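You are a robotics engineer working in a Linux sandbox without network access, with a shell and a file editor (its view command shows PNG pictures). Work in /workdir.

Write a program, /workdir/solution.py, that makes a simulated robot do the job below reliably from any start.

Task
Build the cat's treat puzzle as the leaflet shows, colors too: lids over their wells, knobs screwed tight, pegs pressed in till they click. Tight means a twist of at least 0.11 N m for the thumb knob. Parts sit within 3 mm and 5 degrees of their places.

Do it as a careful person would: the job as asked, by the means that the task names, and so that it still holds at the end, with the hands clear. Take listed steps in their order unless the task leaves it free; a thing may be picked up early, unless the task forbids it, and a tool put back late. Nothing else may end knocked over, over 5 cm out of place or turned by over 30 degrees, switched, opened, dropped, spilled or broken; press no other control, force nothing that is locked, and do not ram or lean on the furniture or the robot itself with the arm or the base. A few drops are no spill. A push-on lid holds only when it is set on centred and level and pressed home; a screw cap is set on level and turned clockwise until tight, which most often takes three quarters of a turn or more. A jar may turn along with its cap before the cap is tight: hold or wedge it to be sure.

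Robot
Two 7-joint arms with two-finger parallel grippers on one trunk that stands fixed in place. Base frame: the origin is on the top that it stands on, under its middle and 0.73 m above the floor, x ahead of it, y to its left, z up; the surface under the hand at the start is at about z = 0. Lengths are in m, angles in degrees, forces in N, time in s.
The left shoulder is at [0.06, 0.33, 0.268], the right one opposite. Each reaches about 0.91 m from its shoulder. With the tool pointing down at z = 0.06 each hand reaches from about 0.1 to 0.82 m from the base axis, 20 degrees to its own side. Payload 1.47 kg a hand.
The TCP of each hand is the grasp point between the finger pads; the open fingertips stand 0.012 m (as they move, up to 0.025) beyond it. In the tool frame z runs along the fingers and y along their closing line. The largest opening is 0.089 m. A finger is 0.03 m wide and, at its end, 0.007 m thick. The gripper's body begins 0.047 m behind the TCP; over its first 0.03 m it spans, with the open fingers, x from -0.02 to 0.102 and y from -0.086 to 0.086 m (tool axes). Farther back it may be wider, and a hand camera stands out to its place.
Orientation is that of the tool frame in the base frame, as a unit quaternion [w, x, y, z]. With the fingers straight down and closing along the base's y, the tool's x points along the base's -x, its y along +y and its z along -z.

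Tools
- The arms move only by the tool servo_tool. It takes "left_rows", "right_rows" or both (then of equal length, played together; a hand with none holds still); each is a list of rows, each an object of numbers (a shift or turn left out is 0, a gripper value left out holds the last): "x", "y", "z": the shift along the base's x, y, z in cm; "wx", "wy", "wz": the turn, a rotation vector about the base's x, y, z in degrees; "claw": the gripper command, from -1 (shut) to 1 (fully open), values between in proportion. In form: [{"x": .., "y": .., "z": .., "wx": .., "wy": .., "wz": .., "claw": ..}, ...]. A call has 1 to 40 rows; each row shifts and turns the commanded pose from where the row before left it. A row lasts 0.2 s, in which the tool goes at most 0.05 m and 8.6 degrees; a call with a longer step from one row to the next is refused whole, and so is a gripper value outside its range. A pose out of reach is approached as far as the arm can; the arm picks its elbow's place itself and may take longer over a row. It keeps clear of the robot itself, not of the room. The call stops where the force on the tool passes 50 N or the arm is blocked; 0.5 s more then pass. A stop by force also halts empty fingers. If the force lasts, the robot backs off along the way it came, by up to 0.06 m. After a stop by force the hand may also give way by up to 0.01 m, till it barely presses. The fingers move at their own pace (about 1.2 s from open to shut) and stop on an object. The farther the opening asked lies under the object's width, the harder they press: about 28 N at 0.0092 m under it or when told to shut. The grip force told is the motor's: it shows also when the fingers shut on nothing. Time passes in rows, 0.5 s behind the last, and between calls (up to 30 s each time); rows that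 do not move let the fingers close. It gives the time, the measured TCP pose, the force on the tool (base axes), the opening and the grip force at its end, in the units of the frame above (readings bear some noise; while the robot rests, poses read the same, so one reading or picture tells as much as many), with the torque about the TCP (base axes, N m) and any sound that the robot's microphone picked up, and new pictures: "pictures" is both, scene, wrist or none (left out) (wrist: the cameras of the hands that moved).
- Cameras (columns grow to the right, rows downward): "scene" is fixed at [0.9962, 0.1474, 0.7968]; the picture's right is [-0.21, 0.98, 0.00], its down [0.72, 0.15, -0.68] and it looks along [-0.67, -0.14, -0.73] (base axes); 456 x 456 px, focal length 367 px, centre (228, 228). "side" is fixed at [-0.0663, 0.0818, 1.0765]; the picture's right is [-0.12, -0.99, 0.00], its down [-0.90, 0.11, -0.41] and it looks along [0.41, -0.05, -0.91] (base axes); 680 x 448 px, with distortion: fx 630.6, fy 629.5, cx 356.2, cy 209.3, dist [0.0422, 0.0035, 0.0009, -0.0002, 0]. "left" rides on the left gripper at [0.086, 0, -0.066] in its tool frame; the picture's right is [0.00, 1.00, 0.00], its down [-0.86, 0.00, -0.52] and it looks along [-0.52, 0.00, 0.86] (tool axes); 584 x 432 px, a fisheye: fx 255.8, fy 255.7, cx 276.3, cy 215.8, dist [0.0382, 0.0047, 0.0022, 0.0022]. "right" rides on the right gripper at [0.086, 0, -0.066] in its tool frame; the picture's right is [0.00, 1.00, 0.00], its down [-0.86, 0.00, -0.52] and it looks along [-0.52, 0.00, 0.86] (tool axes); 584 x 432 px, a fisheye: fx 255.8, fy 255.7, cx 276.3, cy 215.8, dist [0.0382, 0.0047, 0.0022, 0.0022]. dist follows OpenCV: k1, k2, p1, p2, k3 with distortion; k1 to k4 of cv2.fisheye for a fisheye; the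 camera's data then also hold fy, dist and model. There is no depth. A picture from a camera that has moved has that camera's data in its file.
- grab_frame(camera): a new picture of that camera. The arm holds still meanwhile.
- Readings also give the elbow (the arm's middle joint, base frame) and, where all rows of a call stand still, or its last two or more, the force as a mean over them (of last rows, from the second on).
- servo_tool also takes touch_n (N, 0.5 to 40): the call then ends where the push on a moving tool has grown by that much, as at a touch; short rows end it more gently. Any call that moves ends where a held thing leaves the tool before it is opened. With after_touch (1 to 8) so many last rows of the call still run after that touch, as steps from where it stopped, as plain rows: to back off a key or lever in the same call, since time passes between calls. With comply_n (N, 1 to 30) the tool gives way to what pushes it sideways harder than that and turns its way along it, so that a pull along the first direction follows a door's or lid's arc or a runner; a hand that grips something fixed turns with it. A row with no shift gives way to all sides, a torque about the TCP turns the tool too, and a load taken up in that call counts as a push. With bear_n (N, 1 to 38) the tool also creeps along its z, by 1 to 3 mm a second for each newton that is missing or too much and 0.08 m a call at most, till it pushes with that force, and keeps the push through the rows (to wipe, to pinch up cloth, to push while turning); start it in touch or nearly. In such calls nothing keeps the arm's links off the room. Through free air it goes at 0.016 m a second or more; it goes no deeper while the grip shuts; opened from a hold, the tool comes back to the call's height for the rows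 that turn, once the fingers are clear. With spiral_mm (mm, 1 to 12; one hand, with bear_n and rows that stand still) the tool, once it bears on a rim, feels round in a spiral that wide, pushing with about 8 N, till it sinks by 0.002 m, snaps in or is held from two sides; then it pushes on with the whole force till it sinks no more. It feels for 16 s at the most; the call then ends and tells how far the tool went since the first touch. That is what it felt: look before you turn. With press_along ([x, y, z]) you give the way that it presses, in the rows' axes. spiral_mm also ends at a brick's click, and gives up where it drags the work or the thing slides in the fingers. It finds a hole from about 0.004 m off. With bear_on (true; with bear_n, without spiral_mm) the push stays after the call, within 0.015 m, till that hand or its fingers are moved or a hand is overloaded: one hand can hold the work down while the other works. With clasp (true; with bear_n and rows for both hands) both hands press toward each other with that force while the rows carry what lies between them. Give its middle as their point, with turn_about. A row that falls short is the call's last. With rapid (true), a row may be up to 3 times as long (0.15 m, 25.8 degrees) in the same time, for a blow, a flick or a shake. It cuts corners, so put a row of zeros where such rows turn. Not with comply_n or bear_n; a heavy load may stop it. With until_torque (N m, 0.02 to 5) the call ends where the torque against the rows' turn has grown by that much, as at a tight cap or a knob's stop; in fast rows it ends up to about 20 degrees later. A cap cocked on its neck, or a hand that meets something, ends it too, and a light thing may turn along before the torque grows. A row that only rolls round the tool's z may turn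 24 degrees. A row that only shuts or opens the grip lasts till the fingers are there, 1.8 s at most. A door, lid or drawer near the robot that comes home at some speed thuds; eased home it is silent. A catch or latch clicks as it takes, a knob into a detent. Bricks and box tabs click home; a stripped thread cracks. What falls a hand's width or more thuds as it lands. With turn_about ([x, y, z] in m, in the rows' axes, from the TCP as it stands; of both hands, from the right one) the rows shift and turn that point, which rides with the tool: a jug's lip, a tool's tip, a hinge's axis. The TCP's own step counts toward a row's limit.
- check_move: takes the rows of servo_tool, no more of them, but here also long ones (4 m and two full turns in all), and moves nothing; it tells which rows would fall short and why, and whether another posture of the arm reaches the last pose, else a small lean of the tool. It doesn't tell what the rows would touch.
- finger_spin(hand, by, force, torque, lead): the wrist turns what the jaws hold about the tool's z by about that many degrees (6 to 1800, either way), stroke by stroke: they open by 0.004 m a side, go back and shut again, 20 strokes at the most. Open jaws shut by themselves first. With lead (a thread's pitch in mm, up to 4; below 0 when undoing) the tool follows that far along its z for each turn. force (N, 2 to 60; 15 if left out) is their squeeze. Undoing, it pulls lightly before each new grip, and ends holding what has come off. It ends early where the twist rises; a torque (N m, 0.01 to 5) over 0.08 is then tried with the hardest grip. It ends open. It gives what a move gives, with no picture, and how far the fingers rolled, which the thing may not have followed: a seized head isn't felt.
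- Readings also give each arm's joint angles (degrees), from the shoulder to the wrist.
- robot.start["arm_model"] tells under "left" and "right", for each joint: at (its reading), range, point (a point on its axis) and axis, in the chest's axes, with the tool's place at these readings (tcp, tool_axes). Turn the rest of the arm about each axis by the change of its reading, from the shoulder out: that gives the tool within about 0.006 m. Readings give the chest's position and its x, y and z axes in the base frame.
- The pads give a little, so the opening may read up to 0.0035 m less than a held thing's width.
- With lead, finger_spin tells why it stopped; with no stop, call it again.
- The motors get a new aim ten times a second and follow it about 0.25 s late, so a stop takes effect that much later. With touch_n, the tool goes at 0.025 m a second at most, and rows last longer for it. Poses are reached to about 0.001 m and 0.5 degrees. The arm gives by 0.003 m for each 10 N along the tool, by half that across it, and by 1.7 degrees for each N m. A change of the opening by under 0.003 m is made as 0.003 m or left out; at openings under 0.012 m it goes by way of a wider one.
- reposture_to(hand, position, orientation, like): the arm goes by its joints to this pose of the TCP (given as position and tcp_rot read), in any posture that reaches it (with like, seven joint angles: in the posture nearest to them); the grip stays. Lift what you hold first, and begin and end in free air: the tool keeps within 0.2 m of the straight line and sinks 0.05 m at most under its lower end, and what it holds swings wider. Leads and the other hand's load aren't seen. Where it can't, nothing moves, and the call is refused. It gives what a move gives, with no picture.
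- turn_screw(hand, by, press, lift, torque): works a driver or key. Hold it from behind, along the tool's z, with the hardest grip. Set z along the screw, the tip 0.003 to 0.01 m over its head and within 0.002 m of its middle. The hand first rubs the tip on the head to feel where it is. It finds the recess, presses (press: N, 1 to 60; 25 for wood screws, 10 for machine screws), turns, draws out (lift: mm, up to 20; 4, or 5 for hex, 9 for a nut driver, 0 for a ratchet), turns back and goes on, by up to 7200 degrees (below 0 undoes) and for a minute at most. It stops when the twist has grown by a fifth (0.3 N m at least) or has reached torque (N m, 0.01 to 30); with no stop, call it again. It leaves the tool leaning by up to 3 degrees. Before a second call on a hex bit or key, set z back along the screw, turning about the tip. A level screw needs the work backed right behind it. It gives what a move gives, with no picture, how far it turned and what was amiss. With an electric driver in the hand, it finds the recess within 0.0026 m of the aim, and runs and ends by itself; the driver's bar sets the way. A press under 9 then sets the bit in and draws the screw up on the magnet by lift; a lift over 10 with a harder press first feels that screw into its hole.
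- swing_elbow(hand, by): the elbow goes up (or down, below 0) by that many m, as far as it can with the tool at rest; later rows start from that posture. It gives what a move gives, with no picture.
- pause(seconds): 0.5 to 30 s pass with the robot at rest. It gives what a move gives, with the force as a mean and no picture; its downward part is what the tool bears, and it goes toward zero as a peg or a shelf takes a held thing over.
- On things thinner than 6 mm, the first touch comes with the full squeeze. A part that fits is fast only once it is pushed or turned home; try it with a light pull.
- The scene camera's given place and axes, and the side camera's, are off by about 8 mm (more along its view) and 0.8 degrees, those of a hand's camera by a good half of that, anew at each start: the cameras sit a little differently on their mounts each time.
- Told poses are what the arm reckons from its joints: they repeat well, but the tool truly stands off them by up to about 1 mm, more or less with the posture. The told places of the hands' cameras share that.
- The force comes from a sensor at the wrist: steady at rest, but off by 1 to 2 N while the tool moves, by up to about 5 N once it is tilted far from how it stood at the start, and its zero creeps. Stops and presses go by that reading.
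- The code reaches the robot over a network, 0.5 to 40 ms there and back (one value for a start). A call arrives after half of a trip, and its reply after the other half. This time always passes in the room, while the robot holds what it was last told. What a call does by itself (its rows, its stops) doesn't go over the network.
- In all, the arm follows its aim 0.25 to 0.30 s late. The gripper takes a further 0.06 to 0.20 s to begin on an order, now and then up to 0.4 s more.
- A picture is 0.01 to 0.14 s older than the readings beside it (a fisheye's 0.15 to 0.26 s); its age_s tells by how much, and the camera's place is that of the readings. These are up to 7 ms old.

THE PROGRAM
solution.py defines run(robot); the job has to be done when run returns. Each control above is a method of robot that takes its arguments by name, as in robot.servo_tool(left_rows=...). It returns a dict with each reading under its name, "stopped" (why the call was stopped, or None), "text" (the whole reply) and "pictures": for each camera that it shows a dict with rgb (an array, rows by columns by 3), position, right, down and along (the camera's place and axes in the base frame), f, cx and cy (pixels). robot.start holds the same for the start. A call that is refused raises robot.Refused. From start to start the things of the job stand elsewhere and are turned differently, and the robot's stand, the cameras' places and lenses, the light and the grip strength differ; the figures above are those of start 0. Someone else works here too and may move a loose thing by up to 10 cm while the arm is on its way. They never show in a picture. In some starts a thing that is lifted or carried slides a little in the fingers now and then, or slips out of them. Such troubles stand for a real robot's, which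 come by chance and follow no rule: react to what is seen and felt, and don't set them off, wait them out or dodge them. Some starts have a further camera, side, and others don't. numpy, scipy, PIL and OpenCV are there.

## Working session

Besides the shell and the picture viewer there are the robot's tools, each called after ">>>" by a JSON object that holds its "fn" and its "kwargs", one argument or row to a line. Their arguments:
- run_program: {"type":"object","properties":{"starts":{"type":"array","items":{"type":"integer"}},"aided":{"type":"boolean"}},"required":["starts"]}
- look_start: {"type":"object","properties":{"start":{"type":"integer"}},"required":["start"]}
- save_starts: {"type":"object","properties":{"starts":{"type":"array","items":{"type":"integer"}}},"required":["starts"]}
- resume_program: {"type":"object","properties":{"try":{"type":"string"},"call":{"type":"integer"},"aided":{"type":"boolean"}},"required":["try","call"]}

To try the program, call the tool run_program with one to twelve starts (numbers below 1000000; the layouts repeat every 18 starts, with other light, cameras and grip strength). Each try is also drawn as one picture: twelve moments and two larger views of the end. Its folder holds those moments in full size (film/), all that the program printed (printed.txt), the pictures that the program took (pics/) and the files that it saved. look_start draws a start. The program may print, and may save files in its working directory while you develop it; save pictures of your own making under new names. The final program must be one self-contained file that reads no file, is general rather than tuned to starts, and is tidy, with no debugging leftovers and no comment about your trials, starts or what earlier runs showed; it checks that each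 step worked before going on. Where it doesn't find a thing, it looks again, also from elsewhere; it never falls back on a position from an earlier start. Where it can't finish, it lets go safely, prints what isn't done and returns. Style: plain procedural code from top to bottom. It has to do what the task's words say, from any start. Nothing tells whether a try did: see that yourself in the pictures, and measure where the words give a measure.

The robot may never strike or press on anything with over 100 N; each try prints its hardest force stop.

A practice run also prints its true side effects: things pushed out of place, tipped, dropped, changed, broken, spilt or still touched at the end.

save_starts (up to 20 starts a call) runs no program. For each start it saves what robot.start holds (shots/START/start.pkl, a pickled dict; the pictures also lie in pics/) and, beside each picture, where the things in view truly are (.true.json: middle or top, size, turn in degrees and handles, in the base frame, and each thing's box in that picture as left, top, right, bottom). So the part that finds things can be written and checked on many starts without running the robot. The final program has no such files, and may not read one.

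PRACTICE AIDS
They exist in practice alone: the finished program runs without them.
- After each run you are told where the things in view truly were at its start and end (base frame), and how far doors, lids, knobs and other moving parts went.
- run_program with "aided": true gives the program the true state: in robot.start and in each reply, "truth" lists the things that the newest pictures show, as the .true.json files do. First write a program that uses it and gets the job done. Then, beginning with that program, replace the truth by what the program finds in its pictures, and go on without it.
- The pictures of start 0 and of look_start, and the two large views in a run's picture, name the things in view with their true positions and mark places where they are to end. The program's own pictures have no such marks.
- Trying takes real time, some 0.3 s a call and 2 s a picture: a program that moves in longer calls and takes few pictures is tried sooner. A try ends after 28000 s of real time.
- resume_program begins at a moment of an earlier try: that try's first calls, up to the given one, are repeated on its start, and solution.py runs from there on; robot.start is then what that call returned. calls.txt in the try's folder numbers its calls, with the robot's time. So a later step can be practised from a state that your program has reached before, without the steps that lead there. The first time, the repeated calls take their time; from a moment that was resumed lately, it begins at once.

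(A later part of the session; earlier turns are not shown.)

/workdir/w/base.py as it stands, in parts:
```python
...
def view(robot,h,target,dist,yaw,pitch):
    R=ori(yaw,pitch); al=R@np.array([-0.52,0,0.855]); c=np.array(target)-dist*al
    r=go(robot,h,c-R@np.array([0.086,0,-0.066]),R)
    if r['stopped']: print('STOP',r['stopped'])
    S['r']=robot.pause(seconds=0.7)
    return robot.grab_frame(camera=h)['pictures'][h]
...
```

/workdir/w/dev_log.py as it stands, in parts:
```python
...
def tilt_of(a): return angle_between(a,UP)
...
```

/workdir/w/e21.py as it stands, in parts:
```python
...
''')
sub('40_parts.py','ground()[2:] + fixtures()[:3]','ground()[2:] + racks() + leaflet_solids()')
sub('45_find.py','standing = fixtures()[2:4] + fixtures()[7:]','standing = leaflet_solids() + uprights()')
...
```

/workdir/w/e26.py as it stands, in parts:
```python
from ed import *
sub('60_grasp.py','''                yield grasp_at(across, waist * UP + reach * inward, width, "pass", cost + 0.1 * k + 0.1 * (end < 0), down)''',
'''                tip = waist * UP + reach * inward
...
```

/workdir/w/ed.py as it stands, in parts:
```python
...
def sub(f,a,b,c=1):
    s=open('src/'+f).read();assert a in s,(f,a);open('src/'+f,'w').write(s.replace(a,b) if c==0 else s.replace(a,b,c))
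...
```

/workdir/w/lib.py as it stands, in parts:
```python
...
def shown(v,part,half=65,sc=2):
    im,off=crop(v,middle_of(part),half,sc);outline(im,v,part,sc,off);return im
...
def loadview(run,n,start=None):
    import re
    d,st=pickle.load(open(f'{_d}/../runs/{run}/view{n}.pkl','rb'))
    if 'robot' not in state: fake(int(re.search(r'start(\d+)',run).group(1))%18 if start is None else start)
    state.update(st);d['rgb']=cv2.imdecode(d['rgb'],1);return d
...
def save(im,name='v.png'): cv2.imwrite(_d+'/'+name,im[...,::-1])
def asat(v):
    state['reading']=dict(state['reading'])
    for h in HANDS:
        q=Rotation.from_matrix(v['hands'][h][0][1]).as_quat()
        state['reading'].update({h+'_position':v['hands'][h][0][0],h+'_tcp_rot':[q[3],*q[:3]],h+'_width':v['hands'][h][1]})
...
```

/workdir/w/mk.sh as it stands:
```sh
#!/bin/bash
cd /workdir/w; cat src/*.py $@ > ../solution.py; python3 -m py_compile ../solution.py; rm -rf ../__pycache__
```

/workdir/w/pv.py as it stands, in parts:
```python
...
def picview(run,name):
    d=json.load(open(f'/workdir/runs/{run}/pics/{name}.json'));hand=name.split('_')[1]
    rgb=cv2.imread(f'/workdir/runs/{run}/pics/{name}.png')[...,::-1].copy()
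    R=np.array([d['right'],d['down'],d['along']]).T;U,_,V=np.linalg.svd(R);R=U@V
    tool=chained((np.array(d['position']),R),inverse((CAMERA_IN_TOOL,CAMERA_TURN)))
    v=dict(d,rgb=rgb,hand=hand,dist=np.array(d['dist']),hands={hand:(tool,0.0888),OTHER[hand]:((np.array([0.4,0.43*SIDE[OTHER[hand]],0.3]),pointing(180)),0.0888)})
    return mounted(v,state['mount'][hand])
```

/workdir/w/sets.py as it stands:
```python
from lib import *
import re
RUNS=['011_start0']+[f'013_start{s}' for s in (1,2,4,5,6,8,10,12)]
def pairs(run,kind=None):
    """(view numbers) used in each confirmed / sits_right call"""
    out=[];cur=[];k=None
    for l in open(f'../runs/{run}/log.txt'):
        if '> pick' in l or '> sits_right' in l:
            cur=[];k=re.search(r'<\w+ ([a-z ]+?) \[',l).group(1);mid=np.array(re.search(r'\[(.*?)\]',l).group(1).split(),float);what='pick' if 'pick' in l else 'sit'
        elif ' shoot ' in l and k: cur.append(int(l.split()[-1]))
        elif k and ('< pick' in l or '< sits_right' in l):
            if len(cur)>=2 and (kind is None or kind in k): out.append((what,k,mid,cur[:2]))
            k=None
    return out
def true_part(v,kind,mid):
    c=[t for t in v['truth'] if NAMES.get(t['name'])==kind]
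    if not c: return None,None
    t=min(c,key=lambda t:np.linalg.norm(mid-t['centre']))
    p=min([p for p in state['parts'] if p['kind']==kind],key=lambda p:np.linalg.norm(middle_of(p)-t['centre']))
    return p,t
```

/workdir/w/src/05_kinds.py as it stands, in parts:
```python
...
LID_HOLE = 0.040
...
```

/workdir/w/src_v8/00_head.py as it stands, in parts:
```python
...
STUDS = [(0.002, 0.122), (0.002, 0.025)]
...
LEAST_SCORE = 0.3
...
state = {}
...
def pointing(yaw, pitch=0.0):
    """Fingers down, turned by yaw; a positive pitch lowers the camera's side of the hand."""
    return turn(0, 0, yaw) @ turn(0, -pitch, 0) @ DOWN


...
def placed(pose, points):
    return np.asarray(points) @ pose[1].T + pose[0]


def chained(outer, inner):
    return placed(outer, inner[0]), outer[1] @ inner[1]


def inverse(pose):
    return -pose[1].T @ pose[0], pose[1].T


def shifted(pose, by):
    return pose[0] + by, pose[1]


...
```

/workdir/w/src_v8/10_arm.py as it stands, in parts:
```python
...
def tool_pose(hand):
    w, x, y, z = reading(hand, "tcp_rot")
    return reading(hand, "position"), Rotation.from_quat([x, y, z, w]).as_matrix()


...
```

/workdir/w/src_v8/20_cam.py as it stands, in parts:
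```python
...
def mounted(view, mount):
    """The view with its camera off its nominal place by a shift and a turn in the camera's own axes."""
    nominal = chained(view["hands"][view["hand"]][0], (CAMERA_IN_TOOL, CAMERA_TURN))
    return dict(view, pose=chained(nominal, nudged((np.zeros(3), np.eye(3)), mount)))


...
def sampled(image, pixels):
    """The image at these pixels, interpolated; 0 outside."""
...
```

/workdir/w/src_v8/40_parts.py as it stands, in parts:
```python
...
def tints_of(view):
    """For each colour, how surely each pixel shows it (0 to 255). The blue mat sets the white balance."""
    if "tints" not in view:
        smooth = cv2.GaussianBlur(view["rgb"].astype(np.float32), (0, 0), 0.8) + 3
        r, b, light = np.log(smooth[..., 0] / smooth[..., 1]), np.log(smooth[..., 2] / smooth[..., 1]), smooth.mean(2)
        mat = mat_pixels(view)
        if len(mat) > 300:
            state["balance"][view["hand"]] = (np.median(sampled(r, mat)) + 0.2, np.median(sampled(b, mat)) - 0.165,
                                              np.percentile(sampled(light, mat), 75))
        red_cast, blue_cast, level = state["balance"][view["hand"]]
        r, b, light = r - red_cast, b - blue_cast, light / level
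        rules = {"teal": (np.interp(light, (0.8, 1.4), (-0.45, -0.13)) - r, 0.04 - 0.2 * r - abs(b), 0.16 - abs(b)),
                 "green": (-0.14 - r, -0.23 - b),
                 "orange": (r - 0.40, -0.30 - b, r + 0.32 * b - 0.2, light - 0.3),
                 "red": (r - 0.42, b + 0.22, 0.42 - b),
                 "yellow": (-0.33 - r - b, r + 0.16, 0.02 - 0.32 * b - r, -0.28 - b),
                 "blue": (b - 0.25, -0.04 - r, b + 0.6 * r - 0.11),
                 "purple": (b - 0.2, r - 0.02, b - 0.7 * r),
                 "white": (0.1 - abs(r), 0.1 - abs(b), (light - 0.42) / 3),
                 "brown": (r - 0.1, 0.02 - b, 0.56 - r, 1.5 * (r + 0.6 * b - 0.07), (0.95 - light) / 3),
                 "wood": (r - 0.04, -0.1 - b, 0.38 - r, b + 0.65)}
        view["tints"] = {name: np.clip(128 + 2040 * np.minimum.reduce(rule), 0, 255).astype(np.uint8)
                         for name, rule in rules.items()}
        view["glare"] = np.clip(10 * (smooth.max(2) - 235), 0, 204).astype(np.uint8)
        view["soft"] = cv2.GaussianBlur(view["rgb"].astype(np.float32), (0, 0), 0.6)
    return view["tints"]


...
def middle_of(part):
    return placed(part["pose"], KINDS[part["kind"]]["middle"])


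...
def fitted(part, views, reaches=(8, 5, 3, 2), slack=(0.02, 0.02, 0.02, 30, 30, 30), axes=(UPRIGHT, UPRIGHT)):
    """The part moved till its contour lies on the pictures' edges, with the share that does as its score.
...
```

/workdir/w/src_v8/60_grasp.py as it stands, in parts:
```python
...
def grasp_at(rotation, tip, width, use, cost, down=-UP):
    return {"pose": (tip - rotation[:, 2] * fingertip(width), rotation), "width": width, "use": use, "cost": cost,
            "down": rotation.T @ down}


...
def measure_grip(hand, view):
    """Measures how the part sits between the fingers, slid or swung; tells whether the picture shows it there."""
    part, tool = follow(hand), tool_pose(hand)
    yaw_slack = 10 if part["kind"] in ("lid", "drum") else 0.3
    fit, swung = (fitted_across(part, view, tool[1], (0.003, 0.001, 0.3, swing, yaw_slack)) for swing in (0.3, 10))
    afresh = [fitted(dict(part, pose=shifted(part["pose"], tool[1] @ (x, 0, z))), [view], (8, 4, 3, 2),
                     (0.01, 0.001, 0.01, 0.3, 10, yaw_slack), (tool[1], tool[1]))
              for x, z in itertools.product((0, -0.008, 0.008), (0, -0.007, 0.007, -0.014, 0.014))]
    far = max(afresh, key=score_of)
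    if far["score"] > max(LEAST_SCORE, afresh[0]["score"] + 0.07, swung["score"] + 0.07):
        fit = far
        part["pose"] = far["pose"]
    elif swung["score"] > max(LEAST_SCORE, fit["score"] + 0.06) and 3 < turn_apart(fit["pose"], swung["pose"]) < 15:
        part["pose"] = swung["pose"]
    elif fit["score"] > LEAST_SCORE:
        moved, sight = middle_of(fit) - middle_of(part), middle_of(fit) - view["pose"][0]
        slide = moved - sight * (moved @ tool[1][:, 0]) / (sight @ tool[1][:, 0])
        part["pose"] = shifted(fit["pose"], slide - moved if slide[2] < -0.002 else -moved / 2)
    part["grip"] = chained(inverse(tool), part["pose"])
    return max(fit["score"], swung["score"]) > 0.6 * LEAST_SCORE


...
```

```bash
cd /workdir/w && export OMP_NUM_THREADS=1 OPENBLAS_NUM_THREADS=1; cat > e33.py <<'EOF'
from ed import *
sub('60_grasp.py','''    """Measures how the part sits between the fingers, slid or swung; tells whether the picture shows it there."""
''','''    """Measures how the part sits between the fingers, slid or swung; tells whether the picture shows it there.

    A part slides along the fingers rather than across them, so a fit that has it far across counts for less.
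    """
    def credit(guess):
        return guess["score"] - 10 * abs((middle_of(guess) - middle_of(part)) @ tool[1][:, 0])

''')
sub('60_grasp.py','''    far = max(afresh, key=score_of)
    if far["score"] > max(LEAST_SCORE, afresh[0]["score"] + 0.07, swung["score"] + 0.07):''','''    far = max(afresh, key=credit)
    if credit(far) > max(LEAST_SCORE, swung["score"] + 0.1):''')
EOF
python3 e33.py; cat pv.py; cat > t110.py <<'EOF'
from pv import *
tiles=[]
for run,ref,names in(('046_start2023','048_start2023',['097_right','175_right','146_left','226_left']),('046_start2026','048_start2026',['129_right'])):
  for name in names:
    loadview(ref,20);mount=state['mount'];keep=dict(state)
    v=picview(run,name);state.update(keep);v=mounted(v,mount[v['hand']]);h=v['hand']
    v['hands'][h]=(v['hands'][h][0],0.041);asat(v);tool=tool_pose(h);state['parts']=[]
    best=[]
    for yaw in(0,180):
      for tip in((0.004,0,0.002),(-0.008,0,0.002)):
        g=grasp_at(pointing(yaw),np.array(tip),0.042,'build',0)
        p=dict(kind='lid',colour='teal',grip=inverse(g['pose']));p['pose']=chained(tool,p['grip'])
        for z in(0,.005):
            f=fitted(dict(p,pose=shifted(p['pose'],tool[1]@[0,0,z])),[v],(8,4,3,2),(0.01,0.001,0.01,0.3,10,10),(tool[1],tool[1]));best.append((f['score'],f))
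    f=max(best,key=lambda b:b[0])[1];G=chained(inverse(tool),f['pose'])
    print(run,name,round(f['score'],2),'tool tilt',round(180-tilt_of(tool[1][:,2]),1),'lid tilt',round(tilt_of(f['pose'][1][:,2]),1),'grip',(G[0]*1000).round(1),'hole',(placed(f['pose'],(LID_HOLE,0,0))*1000).round(1),'stud',[(placed(state['base'],(*s,0.024))*1000).round(1) for s in STUDS])
    tiles.append(shown(v,f,85,2))
save(np.hstack(tiles),'v110.png')
EOF
python3 t110.py
```

```text
from lib import *
def picview(run,name):
    d=json.load(open(f'/workdir/runs/{run}/pics/{name}.json'));hand=name.split('_')[1]
    rgb=cv2.imread(f'/workdir/runs/{run}/pics/{name}.png')[...,::-1].copy()
    R=np.array([d['right'],d['down'],d['along']]).T;U,_,V=np.linalg.svd(R);R=U@V
    tool=chained((np.array(d['position']),R),inverse((CAMERA_IN_TOOL,CAMERA_TURN)))
    v=dict(d,rgb=rgb,hand=hand,dist=np.array(d['dist']),hands={hand:(tool,0.0888),OTHER[hand]:((np.array([0.4,0.43*SIDE[OTHER[hand]],0.3]),pointing(180)),0.0888)})
    return mounted(v,state['mount'][hand])
046_start2023 097_right 0.67 tool tilt 0.1 lid tilt 0.3 grip [ 2.5  0.5 26. ] hole [366.5 170.8  69.4] stud [array([367.5, 171.5,  57.8]), array([367. ,  74.5,  57.8])]
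046_start2023 175_right 0.17 tool tilt 0.4 lid tilt 0.4 grip [ 7.5  1.2 25.6] hole [381.7  71.2  70. ] stud [array([367.5, 171.5,  57.8]), array([367. ,  74.5,  57.8])]
046_start2023 146_left 0.54 tool tilt 0.2 lid tilt 1.0 grip [ 3.5  0.4 24.9] hole [364.5 173.2  71.2] stud [array([367.5, 171.5,  57.8]), array([367. ,  74.5,  57.8])]
046_start2023 226_left 0.53 tool tilt 0.1 lid tilt 1.8 grip [ 2.6  0.5 27.1] hole [366.1  77.9  69.8] stud [array([367.5, 171.5,  57.8]), array([367. ,  74.5,  57.8])]
046_start2026 129_right 0.59 tool tilt 0.1 lid tilt 2.2 grip [-6.3 -0.2 26.7] hole [320.   21.2  68.5] stud [array([317.5, 121.6,  57.8]), array([317.3,  24.6,  57.9])]
```

View /workdir/w/v110.png

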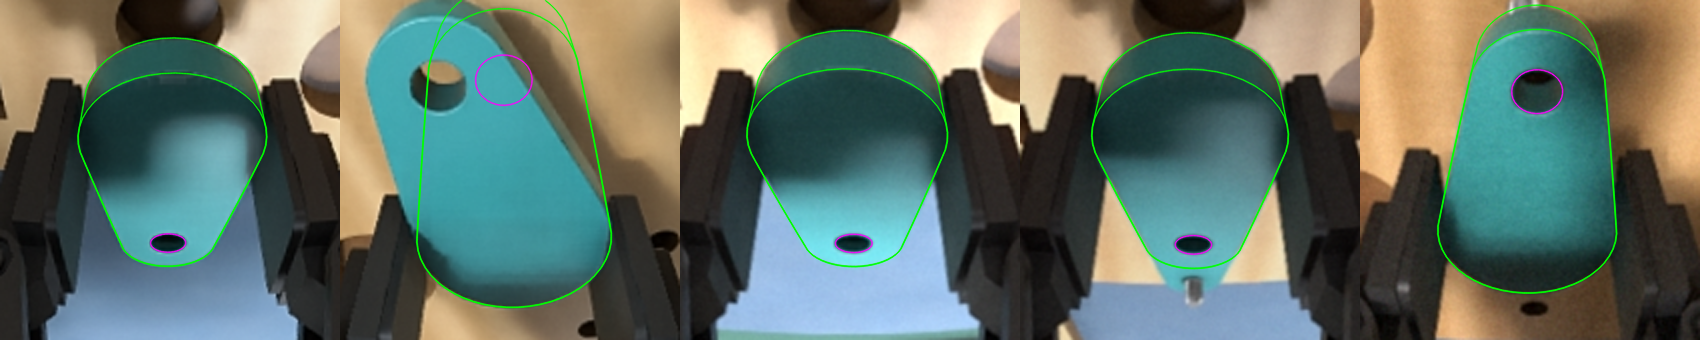

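```bash
cd /workdir/w && export OMP_NUM_THREADS=1 OPENBLAS_NUM_THREADS=1; (python3 t100.py 045_start3154:1,1.4,1.7 045_start3255:1,1.4,1.7 048_start2029:1,1.4 > a.out 2>&1 &); python3 t100.py 029_start8:1,1.4,1.7 045_start2020:1 048_start2026:1 048_start2023:1 045_start3022:1 023_start13:1; sleep 20; cat a.out
```

```text
029_start8 g1.0 survey 14 false 0 miss [] | confirmed 22/22 maxerr 1.7 [] 31s
029_start8 g1.4 survey 14 false 0 miss [] | confirmed 21/22 maxerr 3.3 ['lid', 'other'] 38s
029_start8 g1.7 survey 14 false 0 miss [] | confirmed 19/22 maxerr 2.4 ['lid', 'other', 'short peg', 'post'] 46s
045_start2020 g1.0 survey 10 false 1 miss ['knob', 'knob', 'short peg', 'short peg'] | confirmed 11/21 maxerr 1.4 ['lid', 'lid', 'lid', 'tall peg', 'lid', 'lid', 'lid', 'lid', 'lid', 'lid'] 40s
048_start2026 g1.0 survey 14 false 0 miss [] | confirmed 20/20 maxerr 1.2 [] 30s
048_start2023 g1.0 survey 14 false 0 miss [] | confirmed 23/23 maxerr 2.0 [] 28s
045_start3022 g1.0 survey 14 false 0 miss [] | confirmed 21/21 maxerr 1.5 [] 28s
023_start13 g1.0 survey 14 false 0 miss [] | confirmed 22/22 maxerr 1.8 [] 26s
045_start3154 g1.0 survey 14 false 0 miss [] | confirmed 18/18 maxerr 1.5 [] 26s
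045_start3154 g1.4 survey 14 false 0 miss [] | confirmed 18/18 maxerr 1.4 [] 33s
045_start3154 g1.7 survey 13 false 0 miss ['short peg'] | confirmed 17/18 maxerr 2.0 ['post'] 40s
045_start3255 g1.0 survey 14 false 0 miss [] | confirmed 20/20 maxerr 1.2 [] 28s
045_start3255 g1.4 survey 14 false 0 miss [] | confirmed 18/20 maxerr 1.1 ['knob', 'knob'] 34s
045_start3255 g1.7 survey 13 false 0 miss ['drum'] | confirmed 18/20 maxerr 1.4 ['knob', 'knob'] 39s
048_start2029 g1.0 survey 14 false 0 miss [] | confirmed 24/24 maxerr 1.5 [] 30s
048_start2029 g1.4 survey 14 false 0 miss [] | confirmed 24/24 maxerr 1.7 [] 34s
```

```bash
cd /workdir/w && export OMP_NUM_THREADS=1 OPENBLAS_NUM_THREADS=1; rm -rf src_v9; cp -r src src_v9; cat > e34.py <<'EOF'
from ed import *
sub('40_parts.py','''        if len(mat) > 300:
            state["balance"][view["hand"]] = (np.median(sampled(r, mat)) + 0.2, np.median(sampled(b, mat)) - 0.165,
''','''        unburnt = mat[sampled(smooth.max(2), mat) < 245]
        if len(unburnt) > 300:
            state["balance"][view["hand"]] = (np.median(sampled(r, unburnt)) + 0.2,
                                              np.median(sampled(b, unburnt)) - 0.165,
''')
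EOF
python3 e34.py; (python3 t100.py 045_start3154:1.7,2.1 045_start3255:1.4,1.7,2.1 > a.out 2>&1 &); python3 t100.py 029_start8:1,1.4,1.7,2.1 045_start2020:1; sleep 20; cat a.out
```

```text
029_start8 g1.0 survey 14 false 0 miss [] | confirmed 22/22 maxerr 1.7 [] 29s
029_start8 g1.4 survey 14 false 0 miss [] | confirmed 21/22 maxerr 2.1 ['lid', 'other'] 38s
029_start8 g1.7 survey 14 false 0 miss [] | confirmed 20/22 maxerr 2.4 ['lid', 'other', 'short peg'] 42s
029_start8 g2.1 survey 10 false 2 miss ['knob', 'short peg', 'post', 'drum'] | confirmed 17/22 maxerr 2.9 ['other', 'lid', 'knob', 'short peg', 'short peg', 'post'] 38s
045_start2020 g1.0 survey 12 false 1 miss ['knob', 'short peg'] | confirmed 12/21 maxerr 1.4 ['lid', 'lid', 'lid', 'lid', 'lid', 'lid', 'lid', 'lid', 'lid'] 38s
045_start3154 g1.7 survey 13 false 0 miss ['short peg'] | confirmed 18/18 maxerr 2.0 [] 40s
045_start3154 g2.1 survey 13 false 0 miss ['short peg'] | confirmed 17/18 maxerr 2.0 ['knob'] 45s
045_start3255 g1.4 survey 14 false 0 miss [] | confirmed 18/20 maxerr 1.1 ['knob', 'knob'] 33s
045_start3255 g1.7 survey 13 false 0 miss ['drum'] | confirmed 18/20 maxerr 1.4 ['knob', 'knob'] 36s
045_start3255 g2.1 survey 12 false 0 miss ['short peg', 'drum'] | confirmed 17/20 maxerr 2.5 ['knob', 'knob', 'short peg'] 37s
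```

```bash
cd /workdir/w && diff -r src_v8 src; ./mk.sh && rm -rf src_v9 && cp -r src src_v9 && cp /workdir/solution.py final_v9.py && awk 'length>120' /workdir/solution.py | wc -l && grep -n -E "open\(|pickle|truth|imread|import " /workdir/solution.py; python3 -m pyflakes /workdir/solution.py 2>&1 | head -5
```

```text
diff -r src_v8/05_kinds.py src/05_kinds.py
51c51
<         "pieces": [(None, lathe((0.014, 0), (0.014, 0.018), (0.0134, 0.020)))],
---
>         "pieces": [(None, lathe((0.0137, 0), (0.0137, 0.018), (0.0134, 0.020)))],
58,59c58,59
<         "pieces": [(None, lathe((0.0209, 0), (0.0209, 0.036))), (None, lathe((0.0222, 0.0375), (0.0222, 0.0378)))],
<         "holes": [((0, 0, 0.0378), 0.0171)],
---
>         "pieces": [(None, lathe((0.0205, 0), (0.0211, 0.036))), (None, lathe((0.0218, 0.0375), (0.0218, 0.0378)))],
>         "holes": [((0, 0, 0.0378), 0.0176)],
diff -r src_v8/40_parts.py src/40_parts.py
18,19c18,21
<         if len(mat) > 300:
<             state["balance"][view["hand"]] = (np.median(sampled(r, mat)) + 0.2, np.median(sampled(b, mat)) - 0.165,
---
>         unburnt = mat[sampled(smooth.max(2), mat) < 245]
>         if len(unburnt) > 300:
>             state["balance"][view["hand"]] = (np.median(sampled(r, unburnt)) + 0.2,
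>                                               np.median(sampled(b, unburnt)) - 0.165,
diff -r src_v8/60_grasp.py src/60_grasp.py
322c322,328
<     """Measures how the part sits between the fingers, slid or swung; tells whether the picture shows it there."""
---
>     """Measures how the part sits between the fingers, slid or swung; tells whether the picture shows it there.
> 
>     A part slides along the fingers rather than across them, so a fit that has it far across counts for less.
>     """
>     def credit(guess):
>         return guess["score"] - 10 * abs((middle_of(guess) - middle_of(part)) @ tool[1][:, 0])
> 
329,330c335,336
<     far = max(afresh, key=score_of)
<     if far["score"] > max(LEAST_SCORE, afresh[0]["score"] + 0.07, swung["score"] + 0.07):
---
>     far = max(afresh, key=credit)
>     if credit(far) > max(LEAST_SCORE, swung["score"] + 0.1):
0
10:import contextlib
11:import functools
12:import itertools
14:import cv2
15:import numpy as np
16:from scipy.optimize import least_squares
17:from scipy.spatial.transform import Rotation
python3.13: No module named pyflakes
```

>>> {"fn": "run_program", "kwargs": {
  "starts": [2029,4000,4001,4002,4003,4004]
}}

```text
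start 2029: the program ran to its end; ended at 1357 s after 665 calls; force stops 0; side effects: none; picture: runs/049_start2029/film.png
truly, at the start (base frame, m): treat cup middle [0.228, 0.074, 0.028], turned 175.0 degrees; treat cup middle [0.186, 0.244, 0.028], turned 21.0 degrees; treat cup middle [0.275, 0.327, 0.028], turned 83.0 degrees; swivel lid middle [0.341, -0.196, 0.015], turned -84.0 degrees; swivel lid middle [0.375, -0.289, 0.015], turned -90.0 degrees; forked post middle [0.475, 0.35, 0.059], turned -90.0 degrees; forked post middle [0.475, 0.28, 0.059], turned -90.0 degrees; tipping drum middle [0.357, 0.429, 0.045], turned 93.0 degrees; tall peg middle [0.486, 0.03, 0.018], turned -161.0 degrees; short peg middle [0.375, -0.362, 0.014], turned -33.0 degrees; short peg middle [0.534, -0.344, 0.018], turned -115.0 degrees; tall peg middle [0.426, -0.366, 0.009], turned 74.0 degrees; thumb knob middle [0.249, -0.213, 0.019], turned 6.0 degrees; thumb knob middle [0.26, -0.331, 0.019], turned 142.0 degrees; puzzle base middle [0.365, 0.05, 0.033], turned -90.0 degrees; treat puzzle leaflet middle [0.657, 0.05, 0.133], turned -90.0 degrees
truly, at the end (base frame, m): treat cup middle [0.303, 0.151, 0.039], turned 158.0 degrees; treat cup middle [0.303, 0.071, 0.039], turned -23.0 degrees; treat cup middle [0.303, -0.01, 0.039], turned 48.0 degrees; swivel lid middle [0.367, 0.052, 0.04], turned -91.0 degrees; swivel lid middle [0.367, 0.148, 0.04], turned -90.0 degrees; forked post middle [0.433, 0.082, 0.07], turned -90.0 degrees; forked post middle [0.433, 0.162, 0.07], turned -90.0 degrees; tipping drum middle [0.434, 0.122, 0.096], turned 90.0 degrees; tall peg middle [0.437, 0.01, 0.056], turned -134.0 degrees; short peg middle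 [0.405, -0.03, 0.047], turned -143.0 degrees; short peg middle [0.437, -0.07, 0.047], turned -86.0 degrees; tall peg middle [0.37, -0.07, 0.056], turned -90.0 degrees; thumb knob middle [0.367, 0.172, 0.057], turned 68.0 degrees; thumb knob middle [0.367, 0.075, 0.057], turned -168.0 degrees; red shorts middle [0.303, -0.529, 0.034], its own corners (two of the hem, then the upper outer ends) [[0.258, -0.519, 0.001], [0.267, -0.648, 0.001], [0.371, -0.648, 0.005], [0.397, -0.499, 0.002]], the middle of its top edge [0.324, -0.605, 0.001], 18% lying open; address label middle [0.24, 0.56, 0.077], turned -90.0 degrees

start 4000: the program ran to its end; ended at 1386 s after 677 calls; force stops 0; side effects: none; picture: runs/049_start4000/film.png
truly, at the start (base frame, m): treat cup middle [0.218, 0.125, 0.028], turned -99.0 degrees; treat cup middle [0.203, 0.364, 0.028], turned -168.0 degrees; treat cup middle [0.297, 0.293, 0.028], turned 47.0 degrees; swivel lid middle [0.538, -0.354, 0.014], turned -132.0 degrees; swivel lid middle [0.395, -0.268, 0.015], turned -54.0 degrees; forked post middle [0.475, 0.35, 0.059], turned -90.0 degrees; forked post middle [0.475, 0.28, 0.059], turned -90.0 degrees; tipping drum middle [0.332, 0.377, 0.045], turned -173.0 degrees; tall peg middle [0.522, -0.047, 0.018], turned 171.0 degrees; short peg middle [0.528, -0.244, 0.018], turned 165.0 degrees; short peg middle [0.434, -0.341, 0.018], turned -30.0 degrees; tall peg middle [0.528, -0.205, 0.018], turned -71.0 degrees; thumb knob middle [0.194, -0.233, 0.019], turned 176.0 degrees; thumb knob middle [0.241, -0.322, 0.019], turned 135.0 degrees; puzzle base middle [0.365, 0.05, 0.033], turned -90.0 degrees; red shorts middle [0.303, -0.529, 0.034], its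 own corners (two of the hem, then the upper outer ends) [[0.258, -0.519, 0.001], [0.267, -0.648, 0.001], [0.371, -0.648, 0.005], [0.397, -0.499, 0.002]], the middle of its top edge [0.324, -0.605, 0.001], 18% lying open
truly, at the end (base frame, m): treat cup middle [0.303, 0.15, 0.039], turned -114.0 degrees; treat cup middle [0.303, 0.071, 0.039], turned 137.0 degrees; treat cup middle [0.302, -0.009, 0.039], turned -17.0 degrees; swivel lid middle [0.367, 0.051, 0.04], turned -90.0 degrees; swivel lid middle [0.367, 0.148, 0.04], turned -91.0 degrees; forked post middle [0.432, 0.082, 0.07], turned -90.0 degrees; forked post middle [0.433, 0.162, 0.07], turned -90.0 degrees; tipping drum middle [0.433, 0.121, 0.096], turned 90.0 degrees; tall peg middle [0.436, 0.01, 0.056], turned -162.0 degrees; short peg middle [0.436, -0.07, 0.047], turned -167.0 degrees; short peg middle [0.405, -0.03, 0.047], turned -104.0 degrees; tall peg middle [0.369, -0.07, 0.056], turned -102.0 degrees; thumb knob middle [0.367, 0.075, 0.057], turned -166.0 degrees; thumb knob middle [0.367, 0.172, 0.057], turned -155.0 degrees; red shorts middle [0.303, -0.529, 0.034], its own corners (two of the hem, then the upper outer ends) [[0.258, -0.519, 0.001], [0.267, -0.648, 0.001], [0.371, -0.648, 0.005], [0.397, -0.499, 0.002]], the middle of its top edge [0.324, -0.605, 0.001], 18% lying open; address label middle [0.24, 0.56, 0.077], turned -90.0 degrees

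start 4001: the program ran to its end; ended at 1400 s after 675 calls; force stops 0; side effects: none; picture: runs/049_start4001/film.png
truly, at the start (base frame, m): treat cup middle [0.195, 0.359, 0.028], turned -48.0 degrees; treat cup middle [0.293, 0.302, 0.028], turned 165.0 degrees; treat cup middle [0.204, 0.153, 0.028], turned -144.0 degrees; swivel lid middle [0.375, -0.179, 0.015], turned -90.0 degrees; swivel lid middle [0.432, -0.288, 0.015], turned 82.0 degrees; forked post middle [0.475, 0.35, 0.059], turned -90.0 degrees; forked post middle [0.475, 0.28, 0.059], turned -90.0 degrees; tipping drum middle [0.368, 0.413, 0.045], turned -127.0 degrees; tall peg middle [0.524, -0.147, 0.018], turned 166.0 degrees; short peg middle [0.374, -0.395, 0.009], turned 143.0 degrees; short peg middle [0.534, -0.288, 0.018], turned -177.0 degrees; tall peg middle [0.409, -0.366, 0.009], turned -105.0 degrees; thumb knob middle [0.218, -0.16, 0.019], turned 169.0 degrees; thumb knob middle [0.26, -0.332, 0.019], turned 80.0 degrees; puzzle base middle [0.365, 0.05, 0.033], turned -90.0 degrees; blue project board middle [0.36, 0.05, 0.013], turned -90.0 degrees
truly, at the end (base frame, m): treat cup middle [0.303, 0.15, 0.039], turned -78.0 degrees; treat cup middle [0.303, 0.069, 0.039], turned 95.0 degrees; treat cup middle [0.303, -0.011, 0.039], turned -103.0 degrees; swivel lid middle [0.367, 0.149, 0.04], turned -90.0 degrees; swivel lid middle [0.368, 0.051, 0.04], turned -90.0 degrees; forked post middle [0.433, 0.082, 0.07], turned -90.0 degrees; forked post middle [0.434, 0.162, 0.07], turned -90.0 degrees; tipping drum middle [0.433, 0.123, 0.096], turned -90.0 degrees; tall peg middle [0.437, 0.01, 0.056], turned -134.0 degrees; short peg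 middle [0.405, -0.03, 0.047], turned 150.0 degrees; short peg middle [0.437, -0.07, 0.047], turned -123.0 degrees; tall peg middle [0.37, -0.07, 0.055], turned -162.0 degrees; thumb knob middle [0.367, 0.172, 0.057], turned 141.0 degrees; thumb knob middle [0.367, 0.075, 0.057], turned 80.0 degrees; red shorts middle [0.303, -0.529, 0.034], its own corners (two of the hem, then the upper outer ends) [[0.258, -0.519, 0.001], [0.267, -0.648, 0.001], [0.371, -0.648, 0.005], [0.397, -0.499, 0.002]], the middle of its top edge [0.324, -0.605, 0.001], 18% lying open; address label middle [0.24, 0.56, 0.077], turned -90.0 degrees

start 4002: the program ran to its end; ended at 1337 s after 655 calls; force stops 0; side effects: none; picture: runs/049_start4002/film.png
truly, at the start (base frame, m): treat cup middle [0.218, 0.038, 0.028], turned 48.0 degrees; treat cup middle [0.197, 0.316, 0.028], turned 135.0 degrees; treat cup middle [0.285, 0.386, 0.028], turned 70.0 degrees; swivel lid middle [0.375, -0.179, 0.015], turned -90.0 degrees; swivel lid middle [0.34, -0.325, 0.015], turned -157.0 degrees; forked post middle [0.475, 0.35, 0.059], turned -90.0 degrees; forked post middle [0.475, 0.28, 0.059], turned -90.0 degrees; tipping drum middle [0.393, 0.32, 0.045], turned -90.0 degrees; tall peg middle [0.517, 0.028, 0.018], turned 128.0 degrees; short peg middle [0.441, -0.285, 0.018], turned 98.0 degrees; short peg middle [0.523, -0.304, 0.018], turned -179.0 degrees; tall peg middle [0.588, -0.348, 0.009], turned 174.0 degrees; thumb knob middle [0.232, -0.194, 0.019], turned -15.0 degrees; thumb knob middle [0.22, -0.292, 0.019], turned -88.0 degrees; puzzle base middle [0.365, 0.05, 0.033], turned -90.0 degrees; blue project board middle [0.36, 0.05, 0.013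], turned -90.0 degrees
truly, at the end (base frame, m): treat cup middle [0.303, 0.15, 0.039], turned 32.0 degrees; treat cup middle [0.303, 0.069, 0.039], turned 86.0 degrees; treat cup middle [0.303, -0.01, 0.039], turned 17.0 degrees; swivel lid middle [0.367, 0.148, 0.04], turned -90.0 degrees; swivel lid middle [0.368, 0.052, 0.04], turned -90.0 degrees; forked post middle [0.433, 0.082, 0.07], turned -90.0 degrees; forked post middle [0.433, 0.162, 0.07], turned -90.0 degrees; tipping drum middle [0.433, 0.123, 0.096], turned -90.0 degrees; tall peg middle [0.436, 0.01, 0.056], turned -132.0 degrees; short peg middle [0.405, -0.03, 0.047], turned -149.0 degrees; short peg middle [0.437, -0.07, 0.047], turned -97.0 degrees; tall peg middle [0.37, -0.07, 0.056], turned 29.0 degrees; thumb knob middle [0.367, 0.172, 0.057], turned 11.0 degrees; thumb knob middle [0.367, 0.075, 0.057], turned -78.0 degrees; red shorts middle [0.303, -0.529, 0.034], its own corners (two of the hem, then the upper outer ends) [[0.258, -0.519, 0.001], [0.267, -0.648, 0.001], [0.371, -0.648, 0.005], [0.397, -0.499, 0.002]], the middle of its top edge [0.324, -0.605, 0.001], 18% lying open; address label middle [0.24, 0.56, 0.077], turned -90.0 degrees

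start 4003: the program ran to its end; ended at 1387 s after 672 calls; force stops 0; side effects: none; picture: runs/049_start4003/film.png
truly, at the start (base frame, m): treat cup middle [0.233, 0.282, 0.028], turned -48.0 degrees; treat cup middle [0.186, 0.421, 0.028], turned -61.0 degrees; treat cup middle [0.202, 0.197, 0.028], turned -127.0 degrees; swivel lid middle [0.556, -0.229, 0.013], turned 137.0 degrees; swivel lid middle [0.34, -0.342, 0.015], turned 63.0 degrees; forked post middle [0.475, 0.35, 0.059], turned -90.0 degrees; forked post middle [0.475, 0.28, 0.059], turned -90.0 degrees; tipping drum middle [0.505, 0.435, 0.045], turned -84.0 degrees; tall peg middle [0.509, -0.16, 0.018], turned -171.0 degrees; short peg middle [0.432, -0.195, 0.018], turned 166.0 degrees; short peg middle [0.511, -0.297, 0.018], turned 166.0 degrees; tall peg middle [0.435, -0.256, 0.018], turned -164.0 degrees; thumb knob middle [0.314, -0.207, 0.019], turned 116.0 degrees; thumb knob middle [0.256, -0.247, 0.019], turned -56.0 degrees; puzzle base middle [0.365, 0.05, 0.033], turned -90.0 degrees; blue project board middle [0.36, 0.05, 0.013], turned -90.0 degrees
truly, at the end (base frame, m): treat cup middle [0.304, 0.15, 0.039], turned -55.0 degrees; treat cup middle [0.304, 0.07, 0.039], turned -103.0 degrees; treat cup middle [0.303, -0.01, 0.039], turned -107.0 degrees; swivel lid middle [0.367, 0.051, 0.04], turned -90.0 degrees; swivel lid middle [0.367, 0.148, 0.04], turned -91.0 degrees; forked post middle [0.433, 0.082, 0.07], turned -90.0 degrees; forked post middle [0.433, 0.162, 0.07], turned -90.0 degrees; tipping drum middle [0.434, 0.122, 0.096], turned -90.0 degrees; tall peg middle [0.37, -0.07, 0.056], turned -152.0 degrees; short peg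 middle [0.405, -0.03, 0.047], turned -100.0 degrees; short peg middle [0.437, -0.07, 0.047], turned -158.0 degrees; tall peg middle [0.437, 0.01, 0.056], turned 156.0 degrees; thumb knob middle [0.368, 0.172, 0.057], turned 109.0 degrees; thumb knob middle [0.367, 0.075, 0.057], turned -46.0 degrees; address label middle [0.24, 0.56, 0.077], turned -90.0 degrees; red shorts middle [0.303, -0.529, 0.034], its own corners (two of the hem, then the upper outer ends) [[0.258, -0.519, 0.001], [0.267, -0.648, 0.001], [0.371, -0.648, 0.005], [0.397, -0.499, 0.002]], the middle of its top edge [0.324, -0.605, 0.001], 18% lying open

start 4004: the program ran to its end; ended at 1412 s after 675 calls; force stops 0; side effects: none; picture: runs/049_start4004/film.png
truly, at the start (base frame, m): treat cup middle [0.26, 0.246, 0.028], turned 83.0 degrees; treat cup middle [0.301, 0.316, 0.028], turned -11.0 degrees; treat cup middle [0.207, 0.416, 0.028], turned -112.0 degrees; swivel lid middle [0.552, -0.194, 0.014], turned -1.0 degrees; swivel lid middle [0.387, -0.289, 0.015], turned 161.0 degrees; forked post middle [0.475, 0.35, 0.059], turned -90.0 degrees; forked post middle [0.475, 0.28, 0.059], turned -90.0 degrees; tipping drum middle [0.386, 0.331, 0.045], turned -70.0 degrees; tall peg middle [0.415, -0.14, 0.018], turned 91.0 degrees; short peg middle [0.346, -0.368, 0.013], turned -132.0 degrees; short peg middle [0.435, -0.212, 0.018], turned 167.0 degrees; tall peg middle [0.555, -0.229, 0.015], turned 52.0 degrees; thumb knob middle [0.196, -0.055, 0.019], turned -68.0 degrees; thumb knob middle [0.306, -0.321, 0.019], turned -76.0 degrees; puzzle base middle [0.365, 0.05, 0.033], turned -90.0 degrees; blue project board middle [0.36, 0.05, 0.013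], turned -90.0 degrees
truly, at the end (base frame, m): treat cup middle [0.302, 0.15, 0.039], turned 97.0 degrees; treat cup middle [0.302, 0.07, 0.039], turned -18.0 degrees; treat cup middle [0.304, -0.011, 0.039], turned -146.0 degrees; swivel lid middle [0.368, 0.051, 0.04], turned -90.0 degrees; swivel lid middle [0.367, 0.148, 0.04], turned -91.0 degrees; forked post middle [0.433, 0.082, 0.07], turned -89.0 degrees; forked post middle [0.432, 0.162, 0.07], turned -90.0 degrees; tipping drum middle [0.433, 0.122, 0.096], turned -90.0 degrees; tall peg middle [0.437, 0.01, 0.056], turned -100.0 degrees; short peg middle [0.405, -0.03, 0.047], turned -107.0 degrees; short peg middle [0.437, -0.07, 0.047], turned -80.0 degrees; tall peg middle [0.371, -0.069, 0.056], turned 98.0 degrees; thumb knob middle [0.367, 0.172, 0.057], turned -133.0 degrees; thumb knob middle [0.367, 0.075, 0.057], turned -27.0 degrees; red shorts middle [0.303, -0.529, 0.034], its own corners (two of the hem, then the upper outer ends) [[0.258, -0.519, 0.001], [0.267, -0.648, 0.001], [0.371, -0.648, 0.005], [0.397, -0.499, 0.002]], the middle of its top edge [0.324, -0.605, 0.001], 18% lying open; address label middle [0.24, 0.56, 0.077], turned -90.0 degrees
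```

```bash
cd /workdir/w && cmp /workdir/solution.py final_v9.py && cmp /workdir/solution.py /workdir/runs/049_start4004/solution.py && echo "same file as in the last run"
```

```text
same file as in the last run
```

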